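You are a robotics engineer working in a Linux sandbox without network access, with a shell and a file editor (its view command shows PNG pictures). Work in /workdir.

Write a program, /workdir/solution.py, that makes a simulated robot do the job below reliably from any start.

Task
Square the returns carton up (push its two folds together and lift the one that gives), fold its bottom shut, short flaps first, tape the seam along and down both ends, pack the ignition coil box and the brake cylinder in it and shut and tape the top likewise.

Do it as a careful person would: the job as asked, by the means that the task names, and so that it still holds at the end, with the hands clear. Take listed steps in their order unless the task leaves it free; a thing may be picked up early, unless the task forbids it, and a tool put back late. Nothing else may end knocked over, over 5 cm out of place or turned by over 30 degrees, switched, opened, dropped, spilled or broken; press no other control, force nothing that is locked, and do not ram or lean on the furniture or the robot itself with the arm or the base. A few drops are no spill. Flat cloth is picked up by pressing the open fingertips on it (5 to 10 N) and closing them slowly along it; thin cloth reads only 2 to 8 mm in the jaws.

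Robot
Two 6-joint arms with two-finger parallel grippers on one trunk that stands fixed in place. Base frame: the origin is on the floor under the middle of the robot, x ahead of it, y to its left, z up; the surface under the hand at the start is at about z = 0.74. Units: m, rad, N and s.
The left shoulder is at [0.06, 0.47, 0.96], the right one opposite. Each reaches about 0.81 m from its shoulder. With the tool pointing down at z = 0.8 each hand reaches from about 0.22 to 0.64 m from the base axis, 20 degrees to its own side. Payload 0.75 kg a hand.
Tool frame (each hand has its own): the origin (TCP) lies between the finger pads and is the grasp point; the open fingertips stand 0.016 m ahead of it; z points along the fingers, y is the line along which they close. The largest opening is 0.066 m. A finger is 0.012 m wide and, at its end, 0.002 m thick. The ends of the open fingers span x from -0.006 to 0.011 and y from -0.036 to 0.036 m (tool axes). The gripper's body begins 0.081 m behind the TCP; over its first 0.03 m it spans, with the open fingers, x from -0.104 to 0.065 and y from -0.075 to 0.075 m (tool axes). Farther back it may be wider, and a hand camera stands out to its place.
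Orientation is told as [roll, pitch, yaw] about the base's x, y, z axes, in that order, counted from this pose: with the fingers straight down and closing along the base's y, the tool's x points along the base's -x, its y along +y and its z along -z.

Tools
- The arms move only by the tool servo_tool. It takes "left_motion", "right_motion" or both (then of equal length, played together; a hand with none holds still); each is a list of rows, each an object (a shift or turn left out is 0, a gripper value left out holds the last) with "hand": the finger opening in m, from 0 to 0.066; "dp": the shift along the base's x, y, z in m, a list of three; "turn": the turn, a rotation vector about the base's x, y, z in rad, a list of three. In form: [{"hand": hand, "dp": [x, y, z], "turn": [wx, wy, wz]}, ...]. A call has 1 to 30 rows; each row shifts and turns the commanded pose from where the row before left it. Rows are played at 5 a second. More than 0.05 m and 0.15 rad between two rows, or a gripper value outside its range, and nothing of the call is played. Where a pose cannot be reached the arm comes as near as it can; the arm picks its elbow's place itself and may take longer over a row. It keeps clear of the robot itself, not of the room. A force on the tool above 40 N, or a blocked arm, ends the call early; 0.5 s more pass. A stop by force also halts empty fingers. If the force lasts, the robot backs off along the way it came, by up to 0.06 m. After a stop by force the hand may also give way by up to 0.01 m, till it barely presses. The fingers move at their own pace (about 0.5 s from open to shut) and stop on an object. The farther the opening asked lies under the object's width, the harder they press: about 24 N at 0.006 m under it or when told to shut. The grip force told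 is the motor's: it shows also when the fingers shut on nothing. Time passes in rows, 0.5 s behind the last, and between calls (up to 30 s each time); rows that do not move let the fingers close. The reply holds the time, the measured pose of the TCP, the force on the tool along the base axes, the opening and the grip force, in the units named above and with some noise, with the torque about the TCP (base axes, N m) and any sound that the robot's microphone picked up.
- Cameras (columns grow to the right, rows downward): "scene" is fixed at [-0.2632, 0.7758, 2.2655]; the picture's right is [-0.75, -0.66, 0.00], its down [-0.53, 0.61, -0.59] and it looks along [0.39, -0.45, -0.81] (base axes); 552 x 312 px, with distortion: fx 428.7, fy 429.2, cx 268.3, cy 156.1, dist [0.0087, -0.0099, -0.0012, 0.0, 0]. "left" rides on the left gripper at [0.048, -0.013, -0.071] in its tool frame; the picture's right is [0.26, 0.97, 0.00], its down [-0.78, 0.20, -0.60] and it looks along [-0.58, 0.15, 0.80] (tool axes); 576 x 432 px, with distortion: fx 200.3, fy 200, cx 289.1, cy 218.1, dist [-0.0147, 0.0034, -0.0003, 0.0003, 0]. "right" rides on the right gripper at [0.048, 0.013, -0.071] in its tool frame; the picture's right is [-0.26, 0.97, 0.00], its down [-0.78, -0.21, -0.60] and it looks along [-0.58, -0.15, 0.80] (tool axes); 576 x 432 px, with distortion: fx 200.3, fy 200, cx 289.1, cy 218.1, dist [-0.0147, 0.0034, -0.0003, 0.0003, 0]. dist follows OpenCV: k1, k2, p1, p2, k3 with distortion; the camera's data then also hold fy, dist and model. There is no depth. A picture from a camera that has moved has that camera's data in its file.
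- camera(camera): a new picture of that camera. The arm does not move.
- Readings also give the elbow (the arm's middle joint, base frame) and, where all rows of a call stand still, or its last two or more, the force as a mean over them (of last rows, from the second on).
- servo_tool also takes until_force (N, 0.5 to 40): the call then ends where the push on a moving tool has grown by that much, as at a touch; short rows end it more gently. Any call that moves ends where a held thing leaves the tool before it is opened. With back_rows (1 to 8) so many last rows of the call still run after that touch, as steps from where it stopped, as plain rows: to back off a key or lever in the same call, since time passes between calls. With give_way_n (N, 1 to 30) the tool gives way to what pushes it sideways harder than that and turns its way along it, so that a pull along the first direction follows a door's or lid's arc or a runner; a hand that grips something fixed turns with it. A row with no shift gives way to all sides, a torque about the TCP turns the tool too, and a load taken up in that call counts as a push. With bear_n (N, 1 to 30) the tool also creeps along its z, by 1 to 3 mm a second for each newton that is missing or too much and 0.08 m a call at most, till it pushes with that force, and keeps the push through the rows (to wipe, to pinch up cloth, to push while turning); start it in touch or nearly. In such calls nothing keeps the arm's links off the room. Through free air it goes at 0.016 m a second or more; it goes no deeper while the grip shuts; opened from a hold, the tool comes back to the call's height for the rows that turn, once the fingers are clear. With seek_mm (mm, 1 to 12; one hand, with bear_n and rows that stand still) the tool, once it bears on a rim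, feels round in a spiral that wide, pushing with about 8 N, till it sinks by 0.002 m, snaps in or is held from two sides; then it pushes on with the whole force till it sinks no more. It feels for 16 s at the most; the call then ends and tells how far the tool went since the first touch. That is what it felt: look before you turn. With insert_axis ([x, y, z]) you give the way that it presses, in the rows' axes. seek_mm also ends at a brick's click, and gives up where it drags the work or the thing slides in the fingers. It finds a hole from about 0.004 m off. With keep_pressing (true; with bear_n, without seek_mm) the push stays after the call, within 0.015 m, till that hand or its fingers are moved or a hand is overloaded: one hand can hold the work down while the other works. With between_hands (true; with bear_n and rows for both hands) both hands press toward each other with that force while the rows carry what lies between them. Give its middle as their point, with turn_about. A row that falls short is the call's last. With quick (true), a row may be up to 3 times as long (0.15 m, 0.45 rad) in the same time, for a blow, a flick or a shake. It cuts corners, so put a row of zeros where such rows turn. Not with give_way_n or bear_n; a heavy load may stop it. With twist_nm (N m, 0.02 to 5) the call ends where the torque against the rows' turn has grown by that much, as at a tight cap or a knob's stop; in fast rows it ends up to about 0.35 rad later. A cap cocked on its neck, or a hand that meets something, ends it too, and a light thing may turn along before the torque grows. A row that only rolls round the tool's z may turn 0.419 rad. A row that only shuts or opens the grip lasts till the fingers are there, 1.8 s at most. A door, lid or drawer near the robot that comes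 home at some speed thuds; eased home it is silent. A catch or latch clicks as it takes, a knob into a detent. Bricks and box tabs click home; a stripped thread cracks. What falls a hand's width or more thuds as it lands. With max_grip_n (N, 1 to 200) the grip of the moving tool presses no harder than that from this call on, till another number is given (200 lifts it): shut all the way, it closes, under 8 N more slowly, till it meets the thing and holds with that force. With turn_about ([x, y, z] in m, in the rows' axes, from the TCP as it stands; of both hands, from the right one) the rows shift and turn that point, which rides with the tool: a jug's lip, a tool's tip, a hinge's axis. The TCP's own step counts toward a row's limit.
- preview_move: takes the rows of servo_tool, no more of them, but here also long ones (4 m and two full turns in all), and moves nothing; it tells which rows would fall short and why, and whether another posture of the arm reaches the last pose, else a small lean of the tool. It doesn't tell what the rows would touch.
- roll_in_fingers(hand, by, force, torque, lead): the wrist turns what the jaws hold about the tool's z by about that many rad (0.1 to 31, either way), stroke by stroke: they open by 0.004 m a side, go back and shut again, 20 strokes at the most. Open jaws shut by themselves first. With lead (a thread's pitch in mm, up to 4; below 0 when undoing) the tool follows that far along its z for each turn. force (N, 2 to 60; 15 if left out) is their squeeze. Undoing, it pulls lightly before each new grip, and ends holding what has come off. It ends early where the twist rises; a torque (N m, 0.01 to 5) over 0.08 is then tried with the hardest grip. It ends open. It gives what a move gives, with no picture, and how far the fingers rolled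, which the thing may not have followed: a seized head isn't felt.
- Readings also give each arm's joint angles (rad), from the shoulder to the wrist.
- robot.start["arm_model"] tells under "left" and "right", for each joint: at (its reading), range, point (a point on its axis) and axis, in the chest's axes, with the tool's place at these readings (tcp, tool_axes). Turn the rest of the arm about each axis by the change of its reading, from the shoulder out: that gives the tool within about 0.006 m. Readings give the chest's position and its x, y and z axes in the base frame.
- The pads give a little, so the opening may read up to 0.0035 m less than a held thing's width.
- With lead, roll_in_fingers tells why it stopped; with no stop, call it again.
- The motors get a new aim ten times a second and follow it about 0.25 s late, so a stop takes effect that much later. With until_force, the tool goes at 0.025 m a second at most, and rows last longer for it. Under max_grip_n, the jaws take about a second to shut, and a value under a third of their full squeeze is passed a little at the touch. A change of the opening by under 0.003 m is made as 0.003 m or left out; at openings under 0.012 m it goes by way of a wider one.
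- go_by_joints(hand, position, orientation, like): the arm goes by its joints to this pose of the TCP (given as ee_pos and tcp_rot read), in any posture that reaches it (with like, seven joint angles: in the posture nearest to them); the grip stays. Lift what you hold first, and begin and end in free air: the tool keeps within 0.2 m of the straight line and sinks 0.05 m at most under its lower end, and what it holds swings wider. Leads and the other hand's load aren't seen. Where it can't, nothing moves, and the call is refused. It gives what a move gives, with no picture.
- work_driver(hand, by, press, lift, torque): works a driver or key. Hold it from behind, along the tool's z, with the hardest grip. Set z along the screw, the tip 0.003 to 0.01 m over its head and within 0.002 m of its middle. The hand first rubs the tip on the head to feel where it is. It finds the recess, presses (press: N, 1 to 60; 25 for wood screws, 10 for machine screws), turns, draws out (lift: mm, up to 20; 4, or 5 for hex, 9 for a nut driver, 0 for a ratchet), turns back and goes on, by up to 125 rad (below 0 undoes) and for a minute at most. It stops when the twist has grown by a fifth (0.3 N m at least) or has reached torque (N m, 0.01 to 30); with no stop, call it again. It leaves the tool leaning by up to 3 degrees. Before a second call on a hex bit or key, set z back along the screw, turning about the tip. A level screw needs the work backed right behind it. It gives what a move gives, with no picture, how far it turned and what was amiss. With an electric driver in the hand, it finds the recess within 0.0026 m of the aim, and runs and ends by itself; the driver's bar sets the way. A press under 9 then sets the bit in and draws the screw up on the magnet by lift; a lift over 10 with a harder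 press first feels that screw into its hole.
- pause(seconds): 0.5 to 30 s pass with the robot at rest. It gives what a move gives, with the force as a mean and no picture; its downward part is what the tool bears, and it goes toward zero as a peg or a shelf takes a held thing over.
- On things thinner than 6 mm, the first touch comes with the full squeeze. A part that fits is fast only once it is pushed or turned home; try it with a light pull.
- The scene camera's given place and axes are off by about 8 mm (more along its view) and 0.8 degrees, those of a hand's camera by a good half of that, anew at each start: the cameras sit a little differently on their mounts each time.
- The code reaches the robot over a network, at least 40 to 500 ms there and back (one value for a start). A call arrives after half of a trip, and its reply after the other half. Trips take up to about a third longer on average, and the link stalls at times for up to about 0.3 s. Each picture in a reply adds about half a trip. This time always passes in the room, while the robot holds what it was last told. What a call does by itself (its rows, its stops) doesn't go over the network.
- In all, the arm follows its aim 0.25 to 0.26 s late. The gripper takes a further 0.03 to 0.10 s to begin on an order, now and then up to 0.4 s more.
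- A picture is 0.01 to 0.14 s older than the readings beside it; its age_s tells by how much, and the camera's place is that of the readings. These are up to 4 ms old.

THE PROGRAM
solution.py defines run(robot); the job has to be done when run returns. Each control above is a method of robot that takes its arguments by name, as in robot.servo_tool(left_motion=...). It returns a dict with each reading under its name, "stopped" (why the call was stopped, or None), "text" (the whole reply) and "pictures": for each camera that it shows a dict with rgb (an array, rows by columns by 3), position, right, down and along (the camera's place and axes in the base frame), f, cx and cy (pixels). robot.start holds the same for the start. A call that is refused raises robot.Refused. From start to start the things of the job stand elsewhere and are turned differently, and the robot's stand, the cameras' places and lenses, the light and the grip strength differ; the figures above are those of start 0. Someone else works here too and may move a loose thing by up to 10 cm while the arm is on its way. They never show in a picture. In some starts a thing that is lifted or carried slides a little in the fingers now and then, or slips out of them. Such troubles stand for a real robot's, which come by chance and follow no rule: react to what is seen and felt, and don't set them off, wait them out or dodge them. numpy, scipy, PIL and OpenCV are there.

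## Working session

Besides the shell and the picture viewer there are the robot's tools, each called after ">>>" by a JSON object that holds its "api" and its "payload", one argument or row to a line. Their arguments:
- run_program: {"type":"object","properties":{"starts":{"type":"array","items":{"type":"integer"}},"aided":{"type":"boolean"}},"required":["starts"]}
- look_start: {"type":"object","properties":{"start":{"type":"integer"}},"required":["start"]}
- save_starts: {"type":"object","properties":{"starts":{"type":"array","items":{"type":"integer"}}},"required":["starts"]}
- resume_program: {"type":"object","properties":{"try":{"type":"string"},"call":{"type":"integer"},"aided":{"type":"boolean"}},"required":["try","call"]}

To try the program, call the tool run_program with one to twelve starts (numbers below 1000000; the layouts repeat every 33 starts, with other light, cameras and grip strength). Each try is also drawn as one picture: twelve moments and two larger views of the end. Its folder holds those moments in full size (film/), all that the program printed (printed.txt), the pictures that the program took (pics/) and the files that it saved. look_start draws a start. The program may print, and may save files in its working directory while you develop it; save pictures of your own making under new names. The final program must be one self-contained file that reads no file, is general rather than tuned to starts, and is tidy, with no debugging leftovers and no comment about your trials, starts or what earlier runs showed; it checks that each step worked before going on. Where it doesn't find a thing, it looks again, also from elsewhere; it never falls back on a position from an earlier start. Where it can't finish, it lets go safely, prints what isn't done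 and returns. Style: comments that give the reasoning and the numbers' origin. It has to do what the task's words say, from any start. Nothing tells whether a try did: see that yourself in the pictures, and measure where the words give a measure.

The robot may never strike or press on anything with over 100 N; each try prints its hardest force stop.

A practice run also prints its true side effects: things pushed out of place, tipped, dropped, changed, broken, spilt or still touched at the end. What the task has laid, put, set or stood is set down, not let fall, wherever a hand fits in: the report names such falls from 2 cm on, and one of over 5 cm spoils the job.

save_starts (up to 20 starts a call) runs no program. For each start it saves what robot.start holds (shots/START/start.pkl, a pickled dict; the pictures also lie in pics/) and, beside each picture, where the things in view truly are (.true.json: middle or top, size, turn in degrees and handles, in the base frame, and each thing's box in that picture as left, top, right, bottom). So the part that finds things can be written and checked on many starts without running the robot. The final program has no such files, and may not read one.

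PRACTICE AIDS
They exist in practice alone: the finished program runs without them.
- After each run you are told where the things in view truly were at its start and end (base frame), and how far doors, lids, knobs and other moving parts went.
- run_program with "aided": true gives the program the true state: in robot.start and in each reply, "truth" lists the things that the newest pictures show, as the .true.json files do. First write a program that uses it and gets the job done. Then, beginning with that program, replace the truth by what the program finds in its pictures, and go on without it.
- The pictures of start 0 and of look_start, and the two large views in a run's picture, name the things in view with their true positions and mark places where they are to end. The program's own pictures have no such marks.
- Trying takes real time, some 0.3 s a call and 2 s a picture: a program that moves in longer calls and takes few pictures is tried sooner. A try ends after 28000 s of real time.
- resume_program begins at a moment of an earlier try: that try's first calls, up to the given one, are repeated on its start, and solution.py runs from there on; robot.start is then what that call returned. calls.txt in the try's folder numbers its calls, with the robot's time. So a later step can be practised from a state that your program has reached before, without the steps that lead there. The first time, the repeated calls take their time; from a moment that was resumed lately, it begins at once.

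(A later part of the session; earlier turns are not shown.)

>>> {"api": "run_program", "payload": {
  "starts": [73,74,75,76,77,78,79,80,81,82,83,84]
}}

```text
start 73: the program ran to its end; ended at 1729 s after 763 calls; force stops 0; side effects: none; picture: runs/108_start73/film.png
truly, at the start (base frame, m): returns carton middle [0.397, -0.126, 0.742], turned -108.0 degrees; ignition coil box middle [0.473, 0.193, 0.767], turned -48.0 degrees; returns carton inside top [0.354, -0.112, 0.828], turned -108.0 degrees; brake cylinder middle [0.341, 0.281, 0.763], turned -71.0 degrees; returns carton left bottom flap middle [0.322, -0.065, 0.749], turned to 0.0 degrees (shut 90.0, open 0.0); returns carton front bottom flap middle [0.307, -0.097, 0.742], turned to 0.0 degrees (shut 90.0, open 0.0); returns carton left wall middle [0.407, -0.092, 0.749], turned to 2.0 degrees (shut 90.0, open 0.0); returns carton back bottom flap middle [0.255, -0.258, 0.752], turned to 0.0 degrees (shut 90.0, open 0.0); returns carton back wall middle [0.344, -0.287, 0.752], turned to 178.0 degrees (shut 90.0, open 0.0); returns carton left top flap middle [0.493, -0.12, 0.749], turned to 0.0 degrees (shut 90.0, open 0.0); returns carton front top flap middle [0.486, -0.155, 0.742], turned to 0.0 degrees (shut 90.0, open 0.0); returns carton back top flap middle [0.434, -0.316, 0.752], turned to 0.0 degrees (shut 90.0, open 0.0)
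truly, at the end (base frame, m): returns carton middle [0.446, -0.185, 0.792], turned -82.0 degrees; returns carton right top flap middle [0.372, -0.275, 0.837], turned to 93.3 degrees (shut 90.0, open 0.0); returns carton right wall middle [0.377, -0.317, 0.792], turned to 90.3 degrees (shut 90.0, open 0.0); returns carton back top flap middle [0.317, -0.202, 0.843], turned to 90.5 degrees (shut 90.0, open 0.0); returns carton front top flap middle [0.404, -0.191, 0.843], turned to 90.3 degrees (shut 90.0, open 0.0); returns carton back wall middle [0.274, -0.208, 0.792], turned to 89.7 degrees (shut 90.0, open 0.0); returns carton left top flap middle [0.349, -0.119, 0.836], turned to 94.5 degrees (shut 90.0, open 0.0)
truly, parts that move: returns carton left bottom flap turns from 90 (shut) to 0 (open) degrees: 0 at the start, 0 to 156.3 on the way, 89.7 at the end; returns carton front bottom flap turns from 90 (shut) to 0 (open) degrees: 0 at the start, 0 to 90.6 on the way, 90 at the end; returns carton left wall turns from 90 (shut) to 0 (open) degrees: 2 at the start, 2 to 135 on the way, 90.3 at the end; returns carton back bottom flap turns from 90 (shut) to 0 (open) degrees: 0 at the start, 0 to 90.7 on the way, 90 at the end; returns carton back wall turns from 90 (shut) to 0 (open) degrees: 178 at the start, 45 to 178 on the way, 89.7 at the end; returns carton left top flap turns from 90 (shut) to 0 (open) degrees: 0 at the start, 0 to 155.3 on the way, 94.5 at the end; returns carton front top flap turns from 90 (shut) to 0 (open) degrees: 0 at the start, -46.4 to 90.5 on the way, 90.3 at the end; returns carton back top flap turns from 90 (shut) to 0 (open) degrees: 0 at the start, -41 to 90.6 on the way, 90.5 at the end

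start 74: the program ran to its end; ended at 1747 s after 775 calls; force stops 0; side effects: none; picture: runs/108_start74/film.png
truly, at the start (base frame, m): returns carton middle [0.339, -0.084, 0.742], turned -86.0 degrees; ignition coil box middle [0.301, 0.204, 0.767], turned 62.0 degrees; returns carton inside top [0.295, -0.087, 0.828], turned -86.0 degrees; brake cylinder middle [0.477, 0.148, 0.763], turned 57.0 degrees; returns carton left wall middle [0.337, -0.049, 0.749], turned to 2.0 degrees (shut 90.0, open 0.0); returns carton front bottom flap middle [0.245, -0.09, 0.742], turned to 0.0 degrees (shut 90.0, open 0.0); returns carton left bottom flap middle [0.247, -0.054, 0.749], turned to 0.0 degrees (shut 90.0, open 0.0); returns carton back wall middle [0.35, -0.253, 0.752], turned to 178.0 degrees (shut 90.0, open 0.0); returns carton front top flap middle [0.433, -0.078, 0.742], turned to 0.0 degrees (shut 90.0, open 0.0); returns carton left top flap middle [0.427, -0.043, 0.749], turned to 0.0 degrees (shut 90.0, open 0.0); returns carton back bottom flap middle [0.256, -0.259, 0.752], turned to 0.0 degrees (shut 90.0, open 0.0); returns carton back top flap middle [0.443, -0.247, 0.752], turned to 0.0 degrees (shut 90.0, open 0.0); returns carton right wall middle [0.352, -0.289, 0.745], turned to 2.0 degrees (shut 90.0, open 0.0); returns carton right bottom flap middle [0.262, -0.294, 0.745], turned to -0.0 degrees (shut 90.0, open 0.0); returns carton right top flap middle [0.442, -0.283, 0.745], turned to -0.0 degrees (shut 90.0, open 0.0); carton leaflet middle [0.719, -0.267, 0.873], turned -98.0 degrees
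truly, at the end (base frame, m): returns carton middle [0.434, -0.188, 0.792], turned -84.0 degrees; returns carton right top flap middle [0.356, -0.274, 0.834], turned to 96.7 degrees (shut 90.0, open 0.0); returns carton right wall middle [0.36, -0.317, 0.792], turned to 90.7 degrees (shut 90.0, open 0.0); returns carton back top flap middle [0.304, -0.199, 0.843], turned to 90.5 degrees (shut 90.0, open 0.0); returns carton front top flap middle [0.391, -0.192, 0.843], turned to 90.5 degrees (shut 90.0, open 0.0); returns carton back wall middle [0.261, -0.203, 0.792], turned to 89.3 degrees (shut 90.0, open 0.0); returns carton left top flap middle [0.339, -0.117, 0.836], turned to 94.2 degrees (shut 90.0, open 0.0)
truly, parts that move: returns carton left wall turns from 90 (shut) to 0 (open) degrees: 2 at the start, 2 to 135 on the way, 90.7 at the end; returns carton front bottom flap turns from 90 (shut) to 0 (open) degrees: 0 at the start, -0.8 to 90.5 on the way, 90 at the end; returns carton left bottom flap turns from 90 (shut) to 0 (open) degrees: 0 at the start, 0 to 159.7 on the way, 89.7 at the end; returns carton back wall turns from 90 (shut) to 0 (open) degrees: 178 at the start, 45 to 178 on the way, 89.3 at the end; returns carton front top flap turns from 90 (shut) to 0 (open) degrees: 0 at the start, -46.8 to 90.6 on the way, 90.5 at the end; returns carton left top flap turns from 90 (shut) to 0 (open) degrees: 0 at the start, 0 to 153.7 on the way, 94.2 at the end; returns carton back bottom flap turns from 90 (shut) to 0 (open) degrees: 0 at the start, -0.9 to 90.6 on the way, 90 at the end; returns carton back top flap turns from 90 (shut) to 0 (open) degrees: 0 at the start, -41.8 to 90.7 on the way, 90.5 at the end

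start 75: the program ran to its end; ended at 1855 s after 802 calls; force stops 0; side effects: none; picture: runs/108_start75/film.png
truly, at the start (base frame, m): ignition coil box middle [0.69, 0.216, 0.767], turned 174.0 degrees; returns carton inside top [0.299, -0.124, 0.828], turned -62.0 degrees; brake cylinder middle [0.517, 0.166, 0.763], turned -156.0 degrees; returns carton left bottom flap middle [0.242, -0.115, 0.749], turned to 0.0 degrees (shut 90.0, open 0.0); returns carton front bottom flap middle [0.255, -0.147, 0.742], turned to 0.0 degrees (shut 90.0, open 0.0); returns carton left wall middle [0.321, -0.072, 0.749], turned to 2.0 degrees (shut 90.0, open 0.0); returns carton back bottom flap middle [0.336, -0.297, 0.752], turned to 0.0 degrees (shut 90.0, open 0.0); returns carton back wall middle [0.418, -0.253, 0.752], turned to 178.0 degrees (shut 90.0, open 0.0); returns carton left top flap middle [0.401, -0.03, 0.749], turned to 0.0 degrees (shut 90.0, open 0.0); returns carton front top flap middle [0.421, -0.059, 0.742], turned to 0.0 degrees (shut 90.0, open 0.0); returns carton back top flap middle [0.501, -0.209, 0.752], turned to 0.0 degrees (shut 90.0, open 0.0)
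truly, at the end (base frame, m): returns carton middle [0.43, -0.176, 0.792], turned -85.0 degrees; returns carton right top flap middle [0.351, -0.262, 0.836], turned to 93.9 degrees (shut 90.0, open 0.0); returns carton right wall middle [0.354, -0.305, 0.792], turned to 89.7 degrees (shut 90.0, open 0.0); returns carton back top flap middle [0.3, -0.188, 0.843], turned to 90.5 degrees (shut 90.0, open 0.0); returns carton front top flap middle [0.387, -0.179, 0.843], turned to 90.3 degrees (shut 90.0, open 0.0); returns carton back wall middle [0.257, -0.191, 0.792], turned to 90.3 degrees (shut 90.0, open 0.0); returns carton left top flap middle [0.337, -0.105, 0.836], turned to 94.8 degrees (shut 90.0, open 0.0)
truly, parts that move: returns carton left bottom flap turns from 90 (shut) to 0 (open) degrees: 0 at the start, 0 to 159.1 on the way, 89.7 at the end; returns carton front bottom flap turns from 90 (shut) to 0 (open) degrees: 0 at the start, 0 to 90.7 on the way, 90 at the end; returns carton left wall turns from 90 (shut) to 0 (open) degrees: 2 at the start, 2 to 135 on the way, 89.7 at the end; returns carton back bottom flap turns from 90 (shut) to 0 (open) degrees: 0 at the start, -0.2 to 90.6 on the way, 90 at the end; returns carton back wall turns from 90 (shut) to 0 (open) degrees: 178 at the start, 45 to 178 on the way, 90.3 at the end; returns carton left top flap turns from 90 (shut) to 0 (open) degrees: 0 at the start, 0 to 156 on the way, 94.8 at the end; returns carton front top flap turns from 90 (shut) to 0 (open) degrees: 0 at the start, -45.2 to 90.7 on the way, 90.3 at the end; returns carton back top flap turns from 90 (shut) to 0 (open) degrees: 0 at the start, -39.8 to 90.8 on the way, 90.5 at the end
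Backing off, since the ignition coil box has been moved.

start 76: the program ran to its end; ended at 1795 s after 727 calls; force stops 0; side effects: none; picture: runs/108_start76/film.png
truly, at the start (base frame, m): returns carton middle [0.304, -0.039, 0.742], turned -72.0 degrees; ignition coil box middle [0.502, 0.327, 0.767], turned 165.0 degrees; returns carton inside top [0.262, -0.052, 0.828], turned -72.0 degrees; brake cylinder middle [0.379, 0.3, 0.763], turned 51.0 degrees; returns carton left wall middle [0.293, -0.005, 0.749], turned to 2.0 degrees (shut 90.0, open 0.0); returns carton left top flap middle [0.379, 0.022, 0.749], turned to 0.0 degrees (shut 90.0, open 0.0); returns carton front top flap middle [0.393, -0.01, 0.742], turned to 0.0 degrees (shut 90.0, open 0.0); returns carton left bottom flap middle [0.208, -0.033, 0.749], turned to 0.0 degrees (shut 90.0, open 0.0); returns carton front bottom flap middle [0.215, -0.067, 0.742], turned to 0.0 degrees (shut 90.0, open 0.0); returns carton back wall middle [0.356, -0.201, 0.752], turned to 178.0 degrees (shut 90.0, open 0.0); returns carton back top flap middle [0.445, -0.172, 0.752], turned to 0.0 degrees (shut 90.0, open 0.0); returns carton back bottom flap middle [0.266, -0.229, 0.752], turned to 0.0 degrees (shut 90.0, open 0.0); carton leaflet middle [0.646, -0.019, 0.873], turned -87.0 degrees
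truly, at the end (base frame, m): returns carton middle [0.405, -0.156, 0.792], turned -85.0 degrees; returns carton right top flap middle [0.325, -0.245, 0.834], turned to 96.8 degrees (shut 90.0, open 0.0); returns carton right wall middle [0.33, -0.287, 0.792], turned to 88.6 degrees (shut 90.0, open 0.0); returns carton back top flap middle [0.275, -0.172, 0.843], turned to 90.5 degrees (shut 90.0, open 0.0); returns carton front top flap middle [0.362, -0.16, 0.843], turned to 90.4 degrees (shut 90.0, open 0.0); returns carton back wall middle [0.232, -0.176, 0.792], turned to 91.4 degrees (shut 90.0, open 0.0); red tape gun middle [0.56, -0.491, 0.769], turned -27.0 degrees; returns carton left top flap middle [0.312, -0.087, 0.834], turned to 96.3 degrees (shut 90.0, open 0.0)
truly, parts that move: returns carton left wall turns from 90 (shut) to 0 (open) degrees: 2 at the start, 2 to 135 on the way, 88.6 at the end; returns carton left top flap turns from 90 (shut) to 0 (open) degrees: 0 at the start, 0 to 158.7 on the way, 96.3 at the end; returns carton front top flap turns from 90 (shut) to 0 (open) degrees: 0 at the start, -47.9 to 90.5 on the way, 90.4 at the end; returns carton left bottom flap turns from 90 (shut) to 0 (open) degrees: 0 at the start, 0 to 155.1 on the way, 89.7 at the end; returns carton front bottom flap turns from 90 (shut) to 0 (open) degrees: 0 at the start, -1.5 to 90.5 on the way, 90 at the end; returns carton back wall turns from 90 (shut) to 0 (open) degrees: 178 at the start, 45 to 178 on the way, 91.4 at the end; returns carton back top flap turns from 90 (shut) to 0 (open) degrees: 0 at the start, -38.8 to 90.6 on the way, 90.5 at the end; returns carton back bottom flap turns from 90 (shut) to 0 (open) degrees: 0 at the start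, -1.1 to 90.4 on the way, 90 at the end

start 77: the program ran to its end; ended at 1737 s after 761 calls; force stops 0; side effects: none; picture: runs/108_start77/film.png
truly, at the start (base frame, m): returns carton middle [0.477, -0.154, 0.742], turned -111.0 degrees; ignition coil box middle [0.593, 0.185, 0.767], turned 95.0 degrees; returns carton inside top [0.436, -0.138, 0.828], turned -111.0 degrees; brake cylinder middle [0.442, 0.32, 0.763], turned -156.0 degrees; returns carton front bottom flap middle [0.389, -0.121, 0.742], turned to 0.0 degrees (shut 90.0, open 0.0); returns carton left bottom flap middle [0.406, -0.09, 0.749], turned to 0.0 degrees (shut 90.0, open 0.0); returns carton left wall middle [0.49, -0.121, 0.749], turned to 2.0 degrees (shut 90.0, open 0.0); returns carton back bottom flap middle [0.329, -0.28, 0.752], turned to 0.0 degrees (shut 90.0, open 0.0); returns carton back wall middle [0.417, -0.313, 0.752], turned to 178.0 degrees (shut 90.0, open 0.0); returns carton left top flap middle [0.574, -0.153, 0.749], turned to 0.0 degrees (shut 90.0, open 0.0); returns carton front top flap middle [0.565, -0.187, 0.742], turned to 0.0 degrees (shut 90.0, open 0.0); returns carton back top flap middle [0.505, -0.346, 0.752], turned to 0.0 degrees (shut 90.0, open 0.0); carton leaflet middle [0.806, -0.228, 0.873], turned -74.0 degrees
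truly, at the end (base frame, m): returns carton middle [0.47, -0.187, 0.792], turned -87.0 degrees; returns carton right top flap middle [0.388, -0.27, 0.836], turned to 94.1 degrees (shut 90.0, open 0.0); returns carton right wall middle [0.39, -0.313, 0.792], turned to 90.4 degrees (shut 90.0, open 0.0); returns carton back top flap middle [0.339, -0.193, 0.843], turned to 90.6 degrees (shut 90.0, open 0.0); returns carton front top flap middle [0.427, -0.19, 0.843], turned to 90.3 degrees (shut 90.0, open 0.0); returns carton back wall middle [0.296, -0.196, 0.792], turned to 89.6 degrees (shut 90.0, open 0.0); returns carton left top flap middle [0.378, -0.113, 0.835], turned to 95.8 degrees (shut 90.0, open 0.0); red tape gun middle [0.595, -0.582, 0.769], turned -30.0 degrees
truly, parts that move: returns carton front bottom flap turns from 90 (shut) to 0 (open) degrees: 0 at the start, 0 to 90.7 on the way, 90 at the end; returns carton left bottom flap turns from 90 (shut) to 0 (open) degrees: 0 at the start, 0 to 158.7 on the way, 92.3 at the end; returns carton left wall turns from 90 (shut) to 0 (open) degrees: 2 at the start, 2 to 135 on the way, 90.4 at the end; returns carton back bottom flap turns from 90 (shut) to 0 (open) degrees: 0 at the start, 0 to 90.6 on the way, 90 at the end; returns carton back wall turns from 90 (shut) to 0 (open) degrees: 178 at the start, 45 to 178 on the way, 89.6 at the end; returns carton left top flap turns from 90 (shut) to 0 (open) degrees: 0 at the start, 0 to 158.1 on the way, 95.8 at the end; returns carton front top flap turns from 90 (shut) to 0 (open) degrees: 0 at the start, -46.6 to 90.6 on the way, 90.3 at the end; returns carton back top flap turns from 90 (shut) to 0 (open) degrees: 0 at the start, -40.8 to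 90.7 on the way, 90.6 at the end

start 78: the program ran to its end; ended at 2065 s after 782 calls; force stops 0; side effects: none; picture: runs/108_start78/film.png
truly, at the start (base frame, m): returns carton middle [0.333, -0.089, 0.742], turned -99.0 degrees; ignition coil box middle [0.313, 0.227, 0.767], turned -43.0 degrees; returns carton inside top [0.289, -0.083, 0.828], turned -99.0 degrees; brake cylinder middle [0.45, 0.188, 0.763], turned -130.0 degrees; returns carton front bottom flap middle [0.241, -0.075, 0.742], turned to 0.0 degrees (shut 90.0, open 0.0); returns carton left bottom flap middle [0.25, -0.041, 0.749], turned to 0.0 degrees (shut 90.0, open 0.0); returns carton left wall middle [0.339, -0.055, 0.749], turned to 2.0 degrees (shut 90.0, open 0.0); returns carton back bottom flap middle [0.215, -0.243, 0.752], turned to 0.0 degrees (shut 90.0, open 0.0); returns carton back wall middle [0.308, -0.257, 0.752], turned to 178.0 degrees (shut 90.0, open 0.0); returns carton left top flap middle [0.428, -0.068, 0.749], turned to 0.0 degrees (shut 90.0, open 0.0); returns carton front top flap middle [0.426, -0.103, 0.742], turned to 0.0 degrees (shut 90.0, open 0.0); returns carton back top flap middle [0.401, -0.271, 0.752], turned to 0.0 degrees (shut 90.0, open 0.0)
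truly, at the end (base frame, m): returns carton middle [0.468, -0.17, 0.792], turned -81.0 degrees; returns carton right top flap middle [0.395, -0.26, 0.836], turned to 94.8 degrees (shut 90.0, open 0.0); returns carton right wall middle [0.401, -0.303, 0.792], turned to 90.0 degrees (shut 90.0, open 0.0); returns carton back top flap middle [0.339, -0.189, 0.843], turned to 90.6 degrees (shut 90.0, open 0.0); returns carton front top flap middle [0.426, -0.176, 0.843], turned to 90.4 degrees (shut 90.0, open 0.0); returns carton back wall middle [0.297, -0.196, 0.792], turned to 90.0 degrees (shut 90.0, open 0.0); red tape gun middle [0.442, -0.632, 0.769], turned 19.0 degrees; returns carton left top flap middle [0.37, -0.105, 0.835], turned to 95.4 degrees (shut 90.0, open 0.0)
truly, parts that move: returns carton front bottom flap turns from 90 (shut) to 0 (open) degrees: 0 at the start, 0 to 90.7 on the way, 90 at the end; returns carton left bottom flap turns from 90 (shut) to 0 (open) degrees: 0 at the start, 0 to 158.9 on the way, 89.7 at the end; returns carton left wall turns from 90 (shut) to 0 (open) degrees: 2 at the start, 2 to 135 on the way, 90 at the end; returns carton back bottom flap turns from 90 (shut) to 0 (open) degrees: 0 at the start, 0 to 90.6 on the way, 90 at the end; returns carton back wall turns from 90 (shut) to 0 (open) degrees: 178 at the start, 45 to 178 on the way, 90 at the end; returns carton left top flap turns from 90 (shut) to 0 (open) degrees: 0 at the start, 0 to 156.4 on the way, 95.4 at the end; returns carton front top flap turns from 90 (shut) to 0 (open) degrees: 0 at the start, -47.6 to 90.7 on the way, 90.4 at the end; returns carton back top flap turns from 90 (shut) to 0 (open) degrees: 0 at the start, -41.4 to 90.7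 on the way, 90.6 at the end

start 79: the program ran to its end; ended at 2077 s after 867 calls; force stops 0; side effects: none; picture: runs/108_start79/film.png
truly, at the start (base frame, m): returns carton middle [0.32, -0.142, 0.742], turned -67.0 degrees; ignition coil box middle [0.422, 0.237, 0.767], turned -5.0 degrees; returns carton inside top [0.28, -0.16, 0.828], turned -67.0 degrees; brake cylinder middle [0.287, 0.197, 0.763], turned -78.0 degrees; returns carton back wall middle [0.388, -0.298, 0.752], turned to 178.0 degrees (shut 90.0, open 0.0); returns carton left wall middle [0.306, -0.11, 0.749], turned to 2.0 degrees (shut 90.0, open 0.0); returns carton back top flap middle [0.474, -0.26, 0.752], turned to 0.0 degrees (shut 90.0, open 0.0); returns carton front top flap middle [0.406, -0.104, 0.742], turned to 0.0 degrees (shut 90.0, open 0.0); returns carton left top flap middle [0.389, -0.074, 0.749], turned to 0.0 degrees (shut 90.0, open 0.0); returns carton back bottom flap middle [0.302, -0.335, 0.752], turned to 0.0 degrees (shut 90.0, open 0.0); returns carton front bottom flap middle [0.234, -0.179, 0.742], turned to 0.0 degrees (shut 90.0, open 0.0); returns carton left bottom flap middle [0.224, -0.145, 0.749], turned to 0.0 degrees (shut 90.0, open 0.0); carton leaflet middle [0.601, -0.096, 0.873], turned -72.0 degrees
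truly, at the end (base frame, m): returns carton middle [0.449, -0.156, 0.792], turned -81.0 degrees; returns carton right top flap middle [0.376, -0.249, 0.835], turned to 95.2 degrees (shut 90.0, open 0.0); returns carton right wall middle [0.383, -0.291, 0.792], turned to 89.2 degrees (shut 90.0, open 0.0); returns carton back top flap middle [0.321, -0.179, 0.843], turned to 90.5 degrees (shut 90.0, open 0.0); returns carton front top flap middle [0.407, -0.163, 0.843], turned to 90.4 degrees (shut 90.0, open 0.0); red tape gun middle [0.381, -0.61, 0.769], turned 2.0 degrees; returns carton back wall middle [0.278, -0.185, 0.792], turned to 90.8 degrees (shut 90.0, open 0.0); returns carton left top flap middle [0.352, -0.093, 0.836], turned to 93.5 degrees (shut 90.0, open 0.0)
truly, parts that move: returns carton back wall turns from 90 (shut) to 0 (open) degrees: 178 at the start, 45 to 178 on the way, 90.8 at the end; returns carton left wall turns from 90 (shut) to 0 (open) degrees: 2 at the start, 2 to 135 on the way, 89.2 at the end; returns carton back top flap turns from 90 (shut) to 0 (open) degrees: 0 at the start, -41 to 90.8 on the way, 90.5 at the end; returns carton front top flap turns from 90 (shut) to 0 (open) degrees: 0 at the start, -45.7 to 90.6 on the way, 90.4 at the end; returns carton left top flap turns from 90 (shut) to 0 (open) degrees: 0 at the start, 0 to 153.6 on the way, 93.5 at the end; returns carton back bottom flap turns from 90 (shut) to 0 (open) degrees: 0 at the start, -0.1 to 90.6 on the way, 90 at the end; returns carton front bottom flap turns from 90 (shut) to 0 (open) degrees: 0 at the start, 0 to 90.6 on the way, 90 at the end; returns carton left bottom flap turns from 90 (shut) to 0 (open) degrees: 0 at the start, 0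 to 158.5 on the way, 90 at the end
Backing off, since a move was cut short (stopped in row 8 (left hand): the held thing left the tool; the commanded pose is now the measured one).
Backing off, since the brake cylinder has been moved.
Backing off, since a move was cut short (stopped in row 5 (left hand): the held thing left the tool; the commanded pose is now the measured one).

start 80: the program ran to its end; ended at 2273 s after 892 calls; force stops 0; side effects: none; picture: runs/108_start80/film.png
truly, at the start (base frame, m): returns carton middle [0.429, -0.169, 0.742], turned -68.0 degrees; ignition coil box middle [0.628, 0.156, 0.767], turned -136.0 degrees; returns carton inside top [0.387, -0.186, 0.828], turned -68.0 degrees; brake cylinder middle [0.501, 0.225, 0.763], turned 86.0 degrees; returns carton left bottom flap middle [0.332, -0.17, 0.749], turned to 0.0 degrees (shut 90.0, open 0.0); returns carton front bottom flap middle [0.341, -0.204, 0.742], turned to 0.0 degrees (shut 90.0, open 0.0); returns carton left wall middle [0.416, -0.137, 0.749], turned to 2.0 degrees (shut 90.0, open 0.0); returns carton left top flap middle [0.499, -0.103, 0.749], turned to 0.0 degrees (shut 90.0, open 0.0); returns carton front top flap middle [0.516, -0.135, 0.742], turned to 0.0 degrees (shut 90.0, open 0.0); returns carton back bottom flap middle [0.404, -0.362, 0.752], turned to 0.0 degrees (shut 90.0, open 0.0); returns carton back wall middle [0.492, -0.327, 0.752], turned to 178.0 degrees (shut 90.0, open 0.0); returns carton back top flap middle [0.579, -0.292, 0.752], turned to 0.0 degrees (shut 90.0, open 0.0)
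truly, at the end (base frame, m): returns carton middle [0.48, -0.16, 0.792], turned -78.0 degrees; returns carton right top flap middle [0.412, -0.255, 0.836], turned to 94.0 degrees (shut 90.0, open 0.0); returns carton right wall middle [0.421, -0.298, 0.792], turned to 90.0 degrees (shut 90.0, open 0.0); returns carton back top flap middle [0.352, -0.188, 0.843], turned to 90.5 degrees (shut 90.0, open 0.0); returns carton front top flap middle [0.437, -0.169, 0.843], turned to 90.4 degrees (shut 90.0, open 0.0); returns carton back wall middle [0.31, -0.197, 0.792], turned to 90.0 degrees (shut 90.0, open 0.0); returns carton left top flap middle [0.378, -0.102, 0.836], turned to 94.5 degrees (shut 90.0, open 0.0)
truly, parts that move: returns carton left bottom flap turns from 90 (shut) to 0 (open) degrees: 0 at the start, 0 to 158.2 on the way, 92.2 at the end; returns carton front bottom flap turns from 90 (shut) to 0 (open) degrees: 0 at the start, 0 to 90.7 on the way, 90 at the end; returns carton left wall turns from 90 (shut) to 0 (open) degrees: 2 at the start, 2 to 135 on the way, 90 at the end; returns carton left top flap turns from 90 (shut) to 0 (open) degrees: 0 at the start, 0 to 154.8 on the way, 94.5 at the end; returns carton front top flap turns from 90 (shut) to 0 (open) degrees: 0 at the start, -48.1 to 90.7 on the way, 90.4 at the end; returns carton back bottom flap turns from 90 (shut) to 0 (open) degrees: 0 at the start, -0.1 to 90.7 on the way, 90 at the end; returns carton back wall turns from 90 (shut) to 0 (open) degrees: 178 at the start, 45 to 178 on the way, 90 at the end; returns carton back top flap turns from 90 (shut) to 0 (open) degrees: 0 at the start, -39.4 to 90.7 on the way, 90.5 at the end
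Backing off, since a move was cut short (stopped in row 6 (right hand): the held thing left the tool; the commanded pose is now the measured one).
Backing off, since the brake cylinder has been moved.
Backing off, since the brake cylinder is not between the fingers.

start 81: the program ran to its end; ended at 1834 s after 781 calls; force stops 0; side effects: none; picture: runs/108_start81/film.png
truly, at the start (base frame, m): returns carton middle [0.439, -0.264, 0.742], turned -88.0 degrees; ignition coil box middle [0.721, 0.23, 0.767], turned -3.0 degrees; returns carton inside top [0.394, -0.266, 0.828], turned -88.0 degrees; brake cylinder middle [0.304, 0.088, 0.763], turned -58.0 degrees; returns carton left bottom flap middle [0.347, -0.233, 0.749], turned to 0.0 degrees (shut 90.0, open 0.0); returns carton front bottom flap middle [0.345, -0.268, 0.742], turned to 0.0 degrees (shut 90.0, open 0.0); returns carton left wall middle [0.437, -0.229, 0.749], turned to 2.0 degrees (shut 90.0, open 0.0); returns carton back bottom flap middle [0.351, -0.438, 0.752], turned to 0.0 degrees (shut 90.0, open 0.0); returns carton left top flap middle [0.527, -0.226, 0.749], turned to 0.0 degrees (shut 90.0, open 0.0); returns carton back wall middle [0.445, -0.434, 0.752], turned to 178.0 degrees (shut 90.0, open 0.0); returns carton front top flap middle [0.532, -0.261, 0.742], turned to 0.0 degrees (shut 90.0, open 0.0); returns carton right bottom flap middle [0.357, -0.473, 0.745], turned to -0.0 degrees (shut 90.0, open 0.0); returns carton right wall middle [0.446, -0.47, 0.745], turned to 2.0 degrees (shut 90.0, open 0.0); returns carton back top flap middle [0.539, -0.431, 0.752], turned to 0.0 degrees (shut 90.0, open 0.0); returns carton right top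 flap middle [0.536, -0.466, 0.745], turned to -0.0 degrees (shut 90.0, open 0.0)
truly, at the end (base frame, m): returns carton middle [0.446, -0.177, 0.792], turned -84.0 degrees; returns carton right top flap middle [0.369, -0.262, 0.836], turned to 94.7 degrees (shut 90.0, open 0.0); returns carton right wall middle [0.372, -0.305, 0.792], turned to 91.0 degrees (shut 90.0, open 0.0); returns carton back top flap middle [0.316, -0.187, 0.843], turned to 90.6 degrees (shut 90.0, open 0.0); returns carton front top flap middle [0.403, -0.181, 0.843], turned to 90.4 degrees (shut 90.0, open 0.0); returns carton back wall middle [0.273, -0.191, 0.792], turned to 89.0 degrees (shut 90.0, open 0.0); returns carton left top flap middle [0.351, -0.106, 0.834], turned to 97.5 degrees (shut 90.0, open 0.0)
truly, parts that move: returns carton left bottom flap turns from 90 (shut) to 0 (open) degrees: 0 at the start, 0 to 160.2 on the way, 89.7 at the end; returns carton front bottom flap turns from 90 (shut) to 0 (open) degrees: 0 at the start, -0.9 to 90.5 on the way, 90 at the end; returns carton left wall turns from 90 (shut) to 0 (open) degrees: 2 at the start, 2 to 135 on the way, 91 at the end; returns carton back bottom flap turns from 90 (shut) to 0 (open) degrees: 0 at the start, -0.8 to 90.6 on the way, 90 at the end; returns carton left top flap turns from 90 (shut) to 0 (open) degrees: 0 at the start, 0 to 160.4 on the way, 97.5 at the end; returns carton back wall turns from 90 (shut) to 0 (open) degrees: 178 at the start, 45 to 178 on the way, 89 at the end; returns carton front top flap turns from 90 (shut) to 0 (open) degrees: 0 at the start, -46.7 to 90.5 on the way, 90.4 at the end; returns carton right bottom flap turns from 90 (shut) to 0 (open) degrees: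 -0 at the start, -0 to 159.4 on the way, 89.7 at the end

start 82: the program ran to its end; ended at 2059 s after 862 calls; force stops 0; side effects: none; picture: runs/108_start82/film.png
truly, at the start (base frame, m): ignition coil box middle [0.55, 0.165, 0.767], turned -19.0 degrees; returns carton inside top [0.211, -0.057, 0.828], turned -85.0 degrees; brake cylinder middle [0.437, 0.29, 0.763], turned 60.0 degrees; returns carton left top flap middle [0.342, -0.009, 0.749], turned to 0.0 degrees (shut 90.0, open 0.0); returns carton front top flap middle [0.349, -0.044, 0.742], turned to 0.0 degrees (shut 90.0, open 0.0); returns carton left wall middle [0.252, -0.018, 0.749], turned to 2.0 degrees (shut 90.0, open 0.0); returns carton back top flap middle [0.365, -0.213, 0.752], turned to 0.0 degrees (shut 90.0, open 0.0); returns carton back wall middle [0.272, -0.222, 0.752], turned to 178.0 degrees (shut 90.0, open 0.0); returns carton left bottom flap middle [0.163, -0.026, 0.749], turned to 0.0 degrees (shut 90.0, open 0.0); returns carton back bottom flap middle [0.178, -0.231, 0.752], turned to 0.0 degrees (shut 90.0, open 0.0); carton leaflet middle [0.566, -0.284, 0.873], turned -97.0 degrees
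truly, at the end (base frame, m): returns carton middle [0.409, -0.174, 0.792], turned -81.0 degrees; returns carton right top flap middle [0.335, -0.265, 0.837], turned to 92.3 degrees (shut 90.0, open 0.0); returns carton right wall middle [0.342, -0.308, 0.792], turned to 89.8 degrees (shut 90.0, open 0.0); returns carton back top flap middle [0.28, -0.195, 0.843], turned to 90.4 degrees (shut 90.0, open 0.0); returns carton front top flap middle [0.367, -0.181, 0.843], turned to 90.3 degrees (shut 90.0, open 0.0); carton leaflet middle [0.566, -0.283, 0.873], turned -97.0 degrees; returns carton back wall middle [0.238, -0.201, 0.792], turned to 90.2 degrees (shut 90.0, open 0.0); returns carton left top flap middle [0.311, -0.11, 0.835], turned to 96.0 degrees (shut 90.0, open 0.0); red tape gun middle [0.514, -0.648, 0.769], turned 15.0 degrees
truly, parts that move: returns carton left top flap turns from 90 (shut) to 0 (open) degrees: 0 at the start, 0 to 158.1 on the way, 96 at the end; returns carton front top flap turns from 90 (shut) to 0 (open) degrees: 0 at the start, -45.3 to 90.6 on the way, 90.3 at the end; returns carton left wall turns from 90 (shut) to 0 (open) degrees: 2 at the start, 2 to 135 on the way, 89.8 at the end; returns carton back top flap turns from 90 (shut) to 0 (open) degrees: 0 at the start, -38.2 to 90.6 on the way, 90.4 at the end; returns carton back wall turns from 90 (shut) to 0 (open) degrees: 178 at the start, 45 to 178 on the way, 90.2 at the end; returns carton left bottom flap turns from 90 (shut) to 0 (open) degrees: 0 at the start, 0 to 159.7 on the way, 89.7 at the end; returns carton back bottom flap turns from 90 (shut) to 0 (open) degrees: 0 at the start, 0 to 90.6 on the way, 90 at the end; returns carton front bottom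 flap turns from 90 (shut) to 0 (open) degrees: 0 at the start, 0 to 90.7 on the way, 90 at the end

start 83: the program ran to its end; ended at 1859 s after 759 calls; force stops 0; side effects: none; picture: runs/108_start83/film.png
truly, at the start (base frame, m): ignition coil box middle [0.666, 0.223, 0.767], turned 169.0 degrees; returns carton inside top [0.299, -0.062, 0.828], turned -63.0 degrees; brake cylinder middle [0.429, 0.225, 0.763], turned 109.0 degrees; returns carton left wall middle [0.322, -0.01, 0.749], turned to 2.0 degrees (shut 90.0, open 0.0); returns carton front bottom flap middle [0.255, -0.085, 0.742], turned to 0.0 degrees (shut 90.0, open 0.0); returns carton left bottom flap middle [0.243, -0.052, 0.749], turned to 0.0 degrees (shut 90.0, open 0.0); returns carton back wall middle [0.417, -0.193, 0.752], turned to 178.0 degrees (shut 90.0, open 0.0); returns carton back bottom flap middle [0.333, -0.236, 0.752], turned to 0.0 degrees (shut 90.0, open 0.0); returns carton front top flap middle [0.422, 0.001, 0.742], turned to 0.0 degrees (shut 90.0, open 0.0); returns carton left top flap middle [0.402, 0.031, 0.749], turned to 0.0 degrees (shut 90.0, open 0.0); returns carton back top flap middle [0.5, -0.15, 0.752], turned to 0.0 degrees (shut 90.0, open 0.0); returns carton right bottom flap middle [0.353, -0.265, 0.745], turned to -0.0 degrees (shut 90.0, open 0.0); carton leaflet middle [0.709, -0.243, 0.873], turned -74.0 degrees
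truly, at the end (base frame, m): returns carton middle [0.459, -0.168, 0.792], turned -81.0 degrees; returns carton right top flap middle [0.386, -0.259, 0.835], turned to 95.1 degrees (shut 90.0, open 0.0); returns carton right wall middle [0.392, -0.302, 0.792], turned to 90.2 degrees (shut 90.0, open 0.0); returns carton back top flap middle [0.33, -0.187, 0.843], turned to 90.6 degrees (shut 90.0, open 0.0); returns carton front top flap middle [0.417, -0.175, 0.843], turned to 90.4 degrees (shut 90.0, open 0.0); returns carton back wall middle [0.288, -0.194, 0.792], turned to 89.8 degrees (shut 90.0, open 0.0); returns carton left top flap middle [0.361, -0.103, 0.835], turned to 95.9 degrees (shut 90.0, open 0.0)
truly, parts that move: returns carton left wall turns from 90 (shut) to 0 (open) degrees: 2 at the start, 2 to 135 on the way, 90.2 at the end; returns carton front bottom flap turns from 90 (shut) to 0 (open) degrees: 0 at the start, 0 to 90.7 on the way, 90 at the end; returns carton left bottom flap turns from 90 (shut) to 0 (open) degrees: 0 at the start, 0 to 160.2 on the way, 89.7 at the end; returns carton back wall turns from 90 (shut) to 0 (open) degrees: 178 at the start, 45 to 178 on the way, 89.8 at the end; returns carton back bottom flap turns from 90 (shut) to 0 (open) degrees: 0 at the start, 0 to 90.6 on the way, 90 at the end; returns carton front top flap turns from 90 (shut) to 0 (open) degrees: 0 at the start, -44.4 to 90.9 on the way, 90.4 at the end; returns carton left top flap turns from 90 (shut) to 0 (open) degrees: 0 at the start, 0 to 156.7 on the way, 95.9 at the end; returns carton back top flap turns from 90 (shut) to 0 (open) degrees: 0 at the start, -40.9 to 90.9 on the way, 90.6 at the end

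start 84: the program ran to its end; ended at 2097 s after 818 calls; force stops 0; side effects: none; picture: runs/108_start84/film.png
truly, at the start (base frame, m): ignition coil box middle [0.587, 0.282, 0.767], turned 99.0 degrees; returns carton inside top [0.423, -0.054, 0.828], turned -97.0 degrees; brake cylinder middle [0.418, 0.357, 0.763], turned -19.0 degrees; returns carton left bottom flap middle [0.381, -0.014, 0.749], turned to 0.0 degrees (shut 90.0, open 0.0); returns carton front bottom flap middle [0.374, -0.048, 0.742], turned to 0.0 degrees (shut 90.0, open 0.0); returns carton left wall middle [0.471, -0.024, 0.749], turned to 2.0 degrees (shut 90.0, open 0.0); returns carton back bottom flap middle [0.354, -0.217, 0.752], turned to 0.0 degrees (shut 90.0, open 0.0); returns carton back wall middle [0.447, -0.228, 0.752], turned to 178.0 degrees (shut 90.0, open 0.0); returns carton left top flap middle [0.56, -0.035, 0.749], turned to 0.0 degrees (shut 90.0, open 0.0); returns carton front top flap middle [0.56, -0.07, 0.742], turned to 0.0 degrees (shut 90.0, open 0.0); returns carton back top flap middle [0.541, -0.239, 0.752], turned to 0.0 degrees (shut 90.0, open 0.0); carton leaflet middle [0.734, -0.072, 0.873], turned -93.0 degrees
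truly, at the end (base frame, m): returns carton middle [0.446, -0.173, 0.792], turned -86.0 degrees; returns carton right top flap middle [0.365, -0.26, 0.834], turned to 97.2 degrees (shut 90.0, open 0.0); returns carton right wall middle [0.369, -0.303, 0.792], turned to 88.9 degrees (shut 90.0, open 0.0); returns carton back top flap middle [0.316, -0.186, 0.843], turned to 90.6 degrees (shut 90.0, open 0.0); returns carton front top flap middle [0.403, -0.176, 0.843], turned to 90.5 degrees (shut 90.0, open 0.0); returns carton back wall middle [0.273, -0.189, 0.792], turned to 91.1 degrees (shut 90.0, open 0.0); returns carton left top flap middle [0.354, -0.102, 0.833], turned to 97.9 degrees (shut 90.0, open 0.0)
truly, parts that move: returns carton left bottom flap turns from 90 (shut) to 0 (open) degrees: 0 at the start, 0 to 161.1 on the way, 89.7 at the end; returns carton front bottom flap turns from 90 (shut) to 0 (open) degrees: 0 at the start, 0 to 90.6 on the way, 90 at the end; returns carton left wall turns from 90 (shut) to 0 (open) degrees: 2 at the start, 2 to 135 on the way, 88.9 at the end; returns carton back bottom flap turns from 90 (shut) to 0 (open) degrees: 0 at the start, -0.3 to 90.7 on the way, 90 at the end; returns carton back wall turns from 90 (shut) to 0 (open) degrees: 178 at the start, 45 to 178 on the way, 91.1 at the end; returns carton left top flap turns from 90 (shut) to 0 (open) degrees: 0 at the start, 0 to 160.7 on the way, 97.9 at the end; returns carton front top flap turns from 90 (shut) to 0 (open) degrees: 0 at the start, -43.9 to 90.6 on the way, 90.5 at the end; returns carton back top flap turns from 90 (shut) to 0 (open) degrees: 0 at the start, -39 to 90.8 on the way, 90.6 at the end
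Backing off, since a move was cut short (stopped in row 6 (right hand): the held thing left the tool; the commanded pose is now the measured one).
Backing off, since the tape gun stood on edge.
```

```bash
cd /workdir; ls; ls runs | tail -30; cmp solution.py old/final_108.py && echo same; ls runs/108_start73 runs/108_start73/film; ls runs/108_start73/pics | wc -l
```

```text
__pycache__
dev
old
pics
runs
shots
solution.py
src
start0
view
106_start56
106_start57
106_start58
106_start60
106_start61
106_start62
107_start57
107_start61
107_start63
107_start64
107_start65
107_start66
107_start67
107_start68
107_start69
107_start70
107_start71
107_start72
108_start73
108_start74
108_start75
108_start76
108_start77
108_start78
108_start79
108_start80
108_start81
108_start82
108_start83
108_start84
same
runs/108_start73:
calls.txt
film
film.png
pics
printed.txt
solution.py

runs/108_start73/film:
00_0s.png
01_53s.png
02_93s.png
03_160s.png
04_256s.png
05_417s.png
06_580s.png
07_794s.png
08_988s.png
09_1218s.png
10_1422s.png
11_1729s.png
290
```

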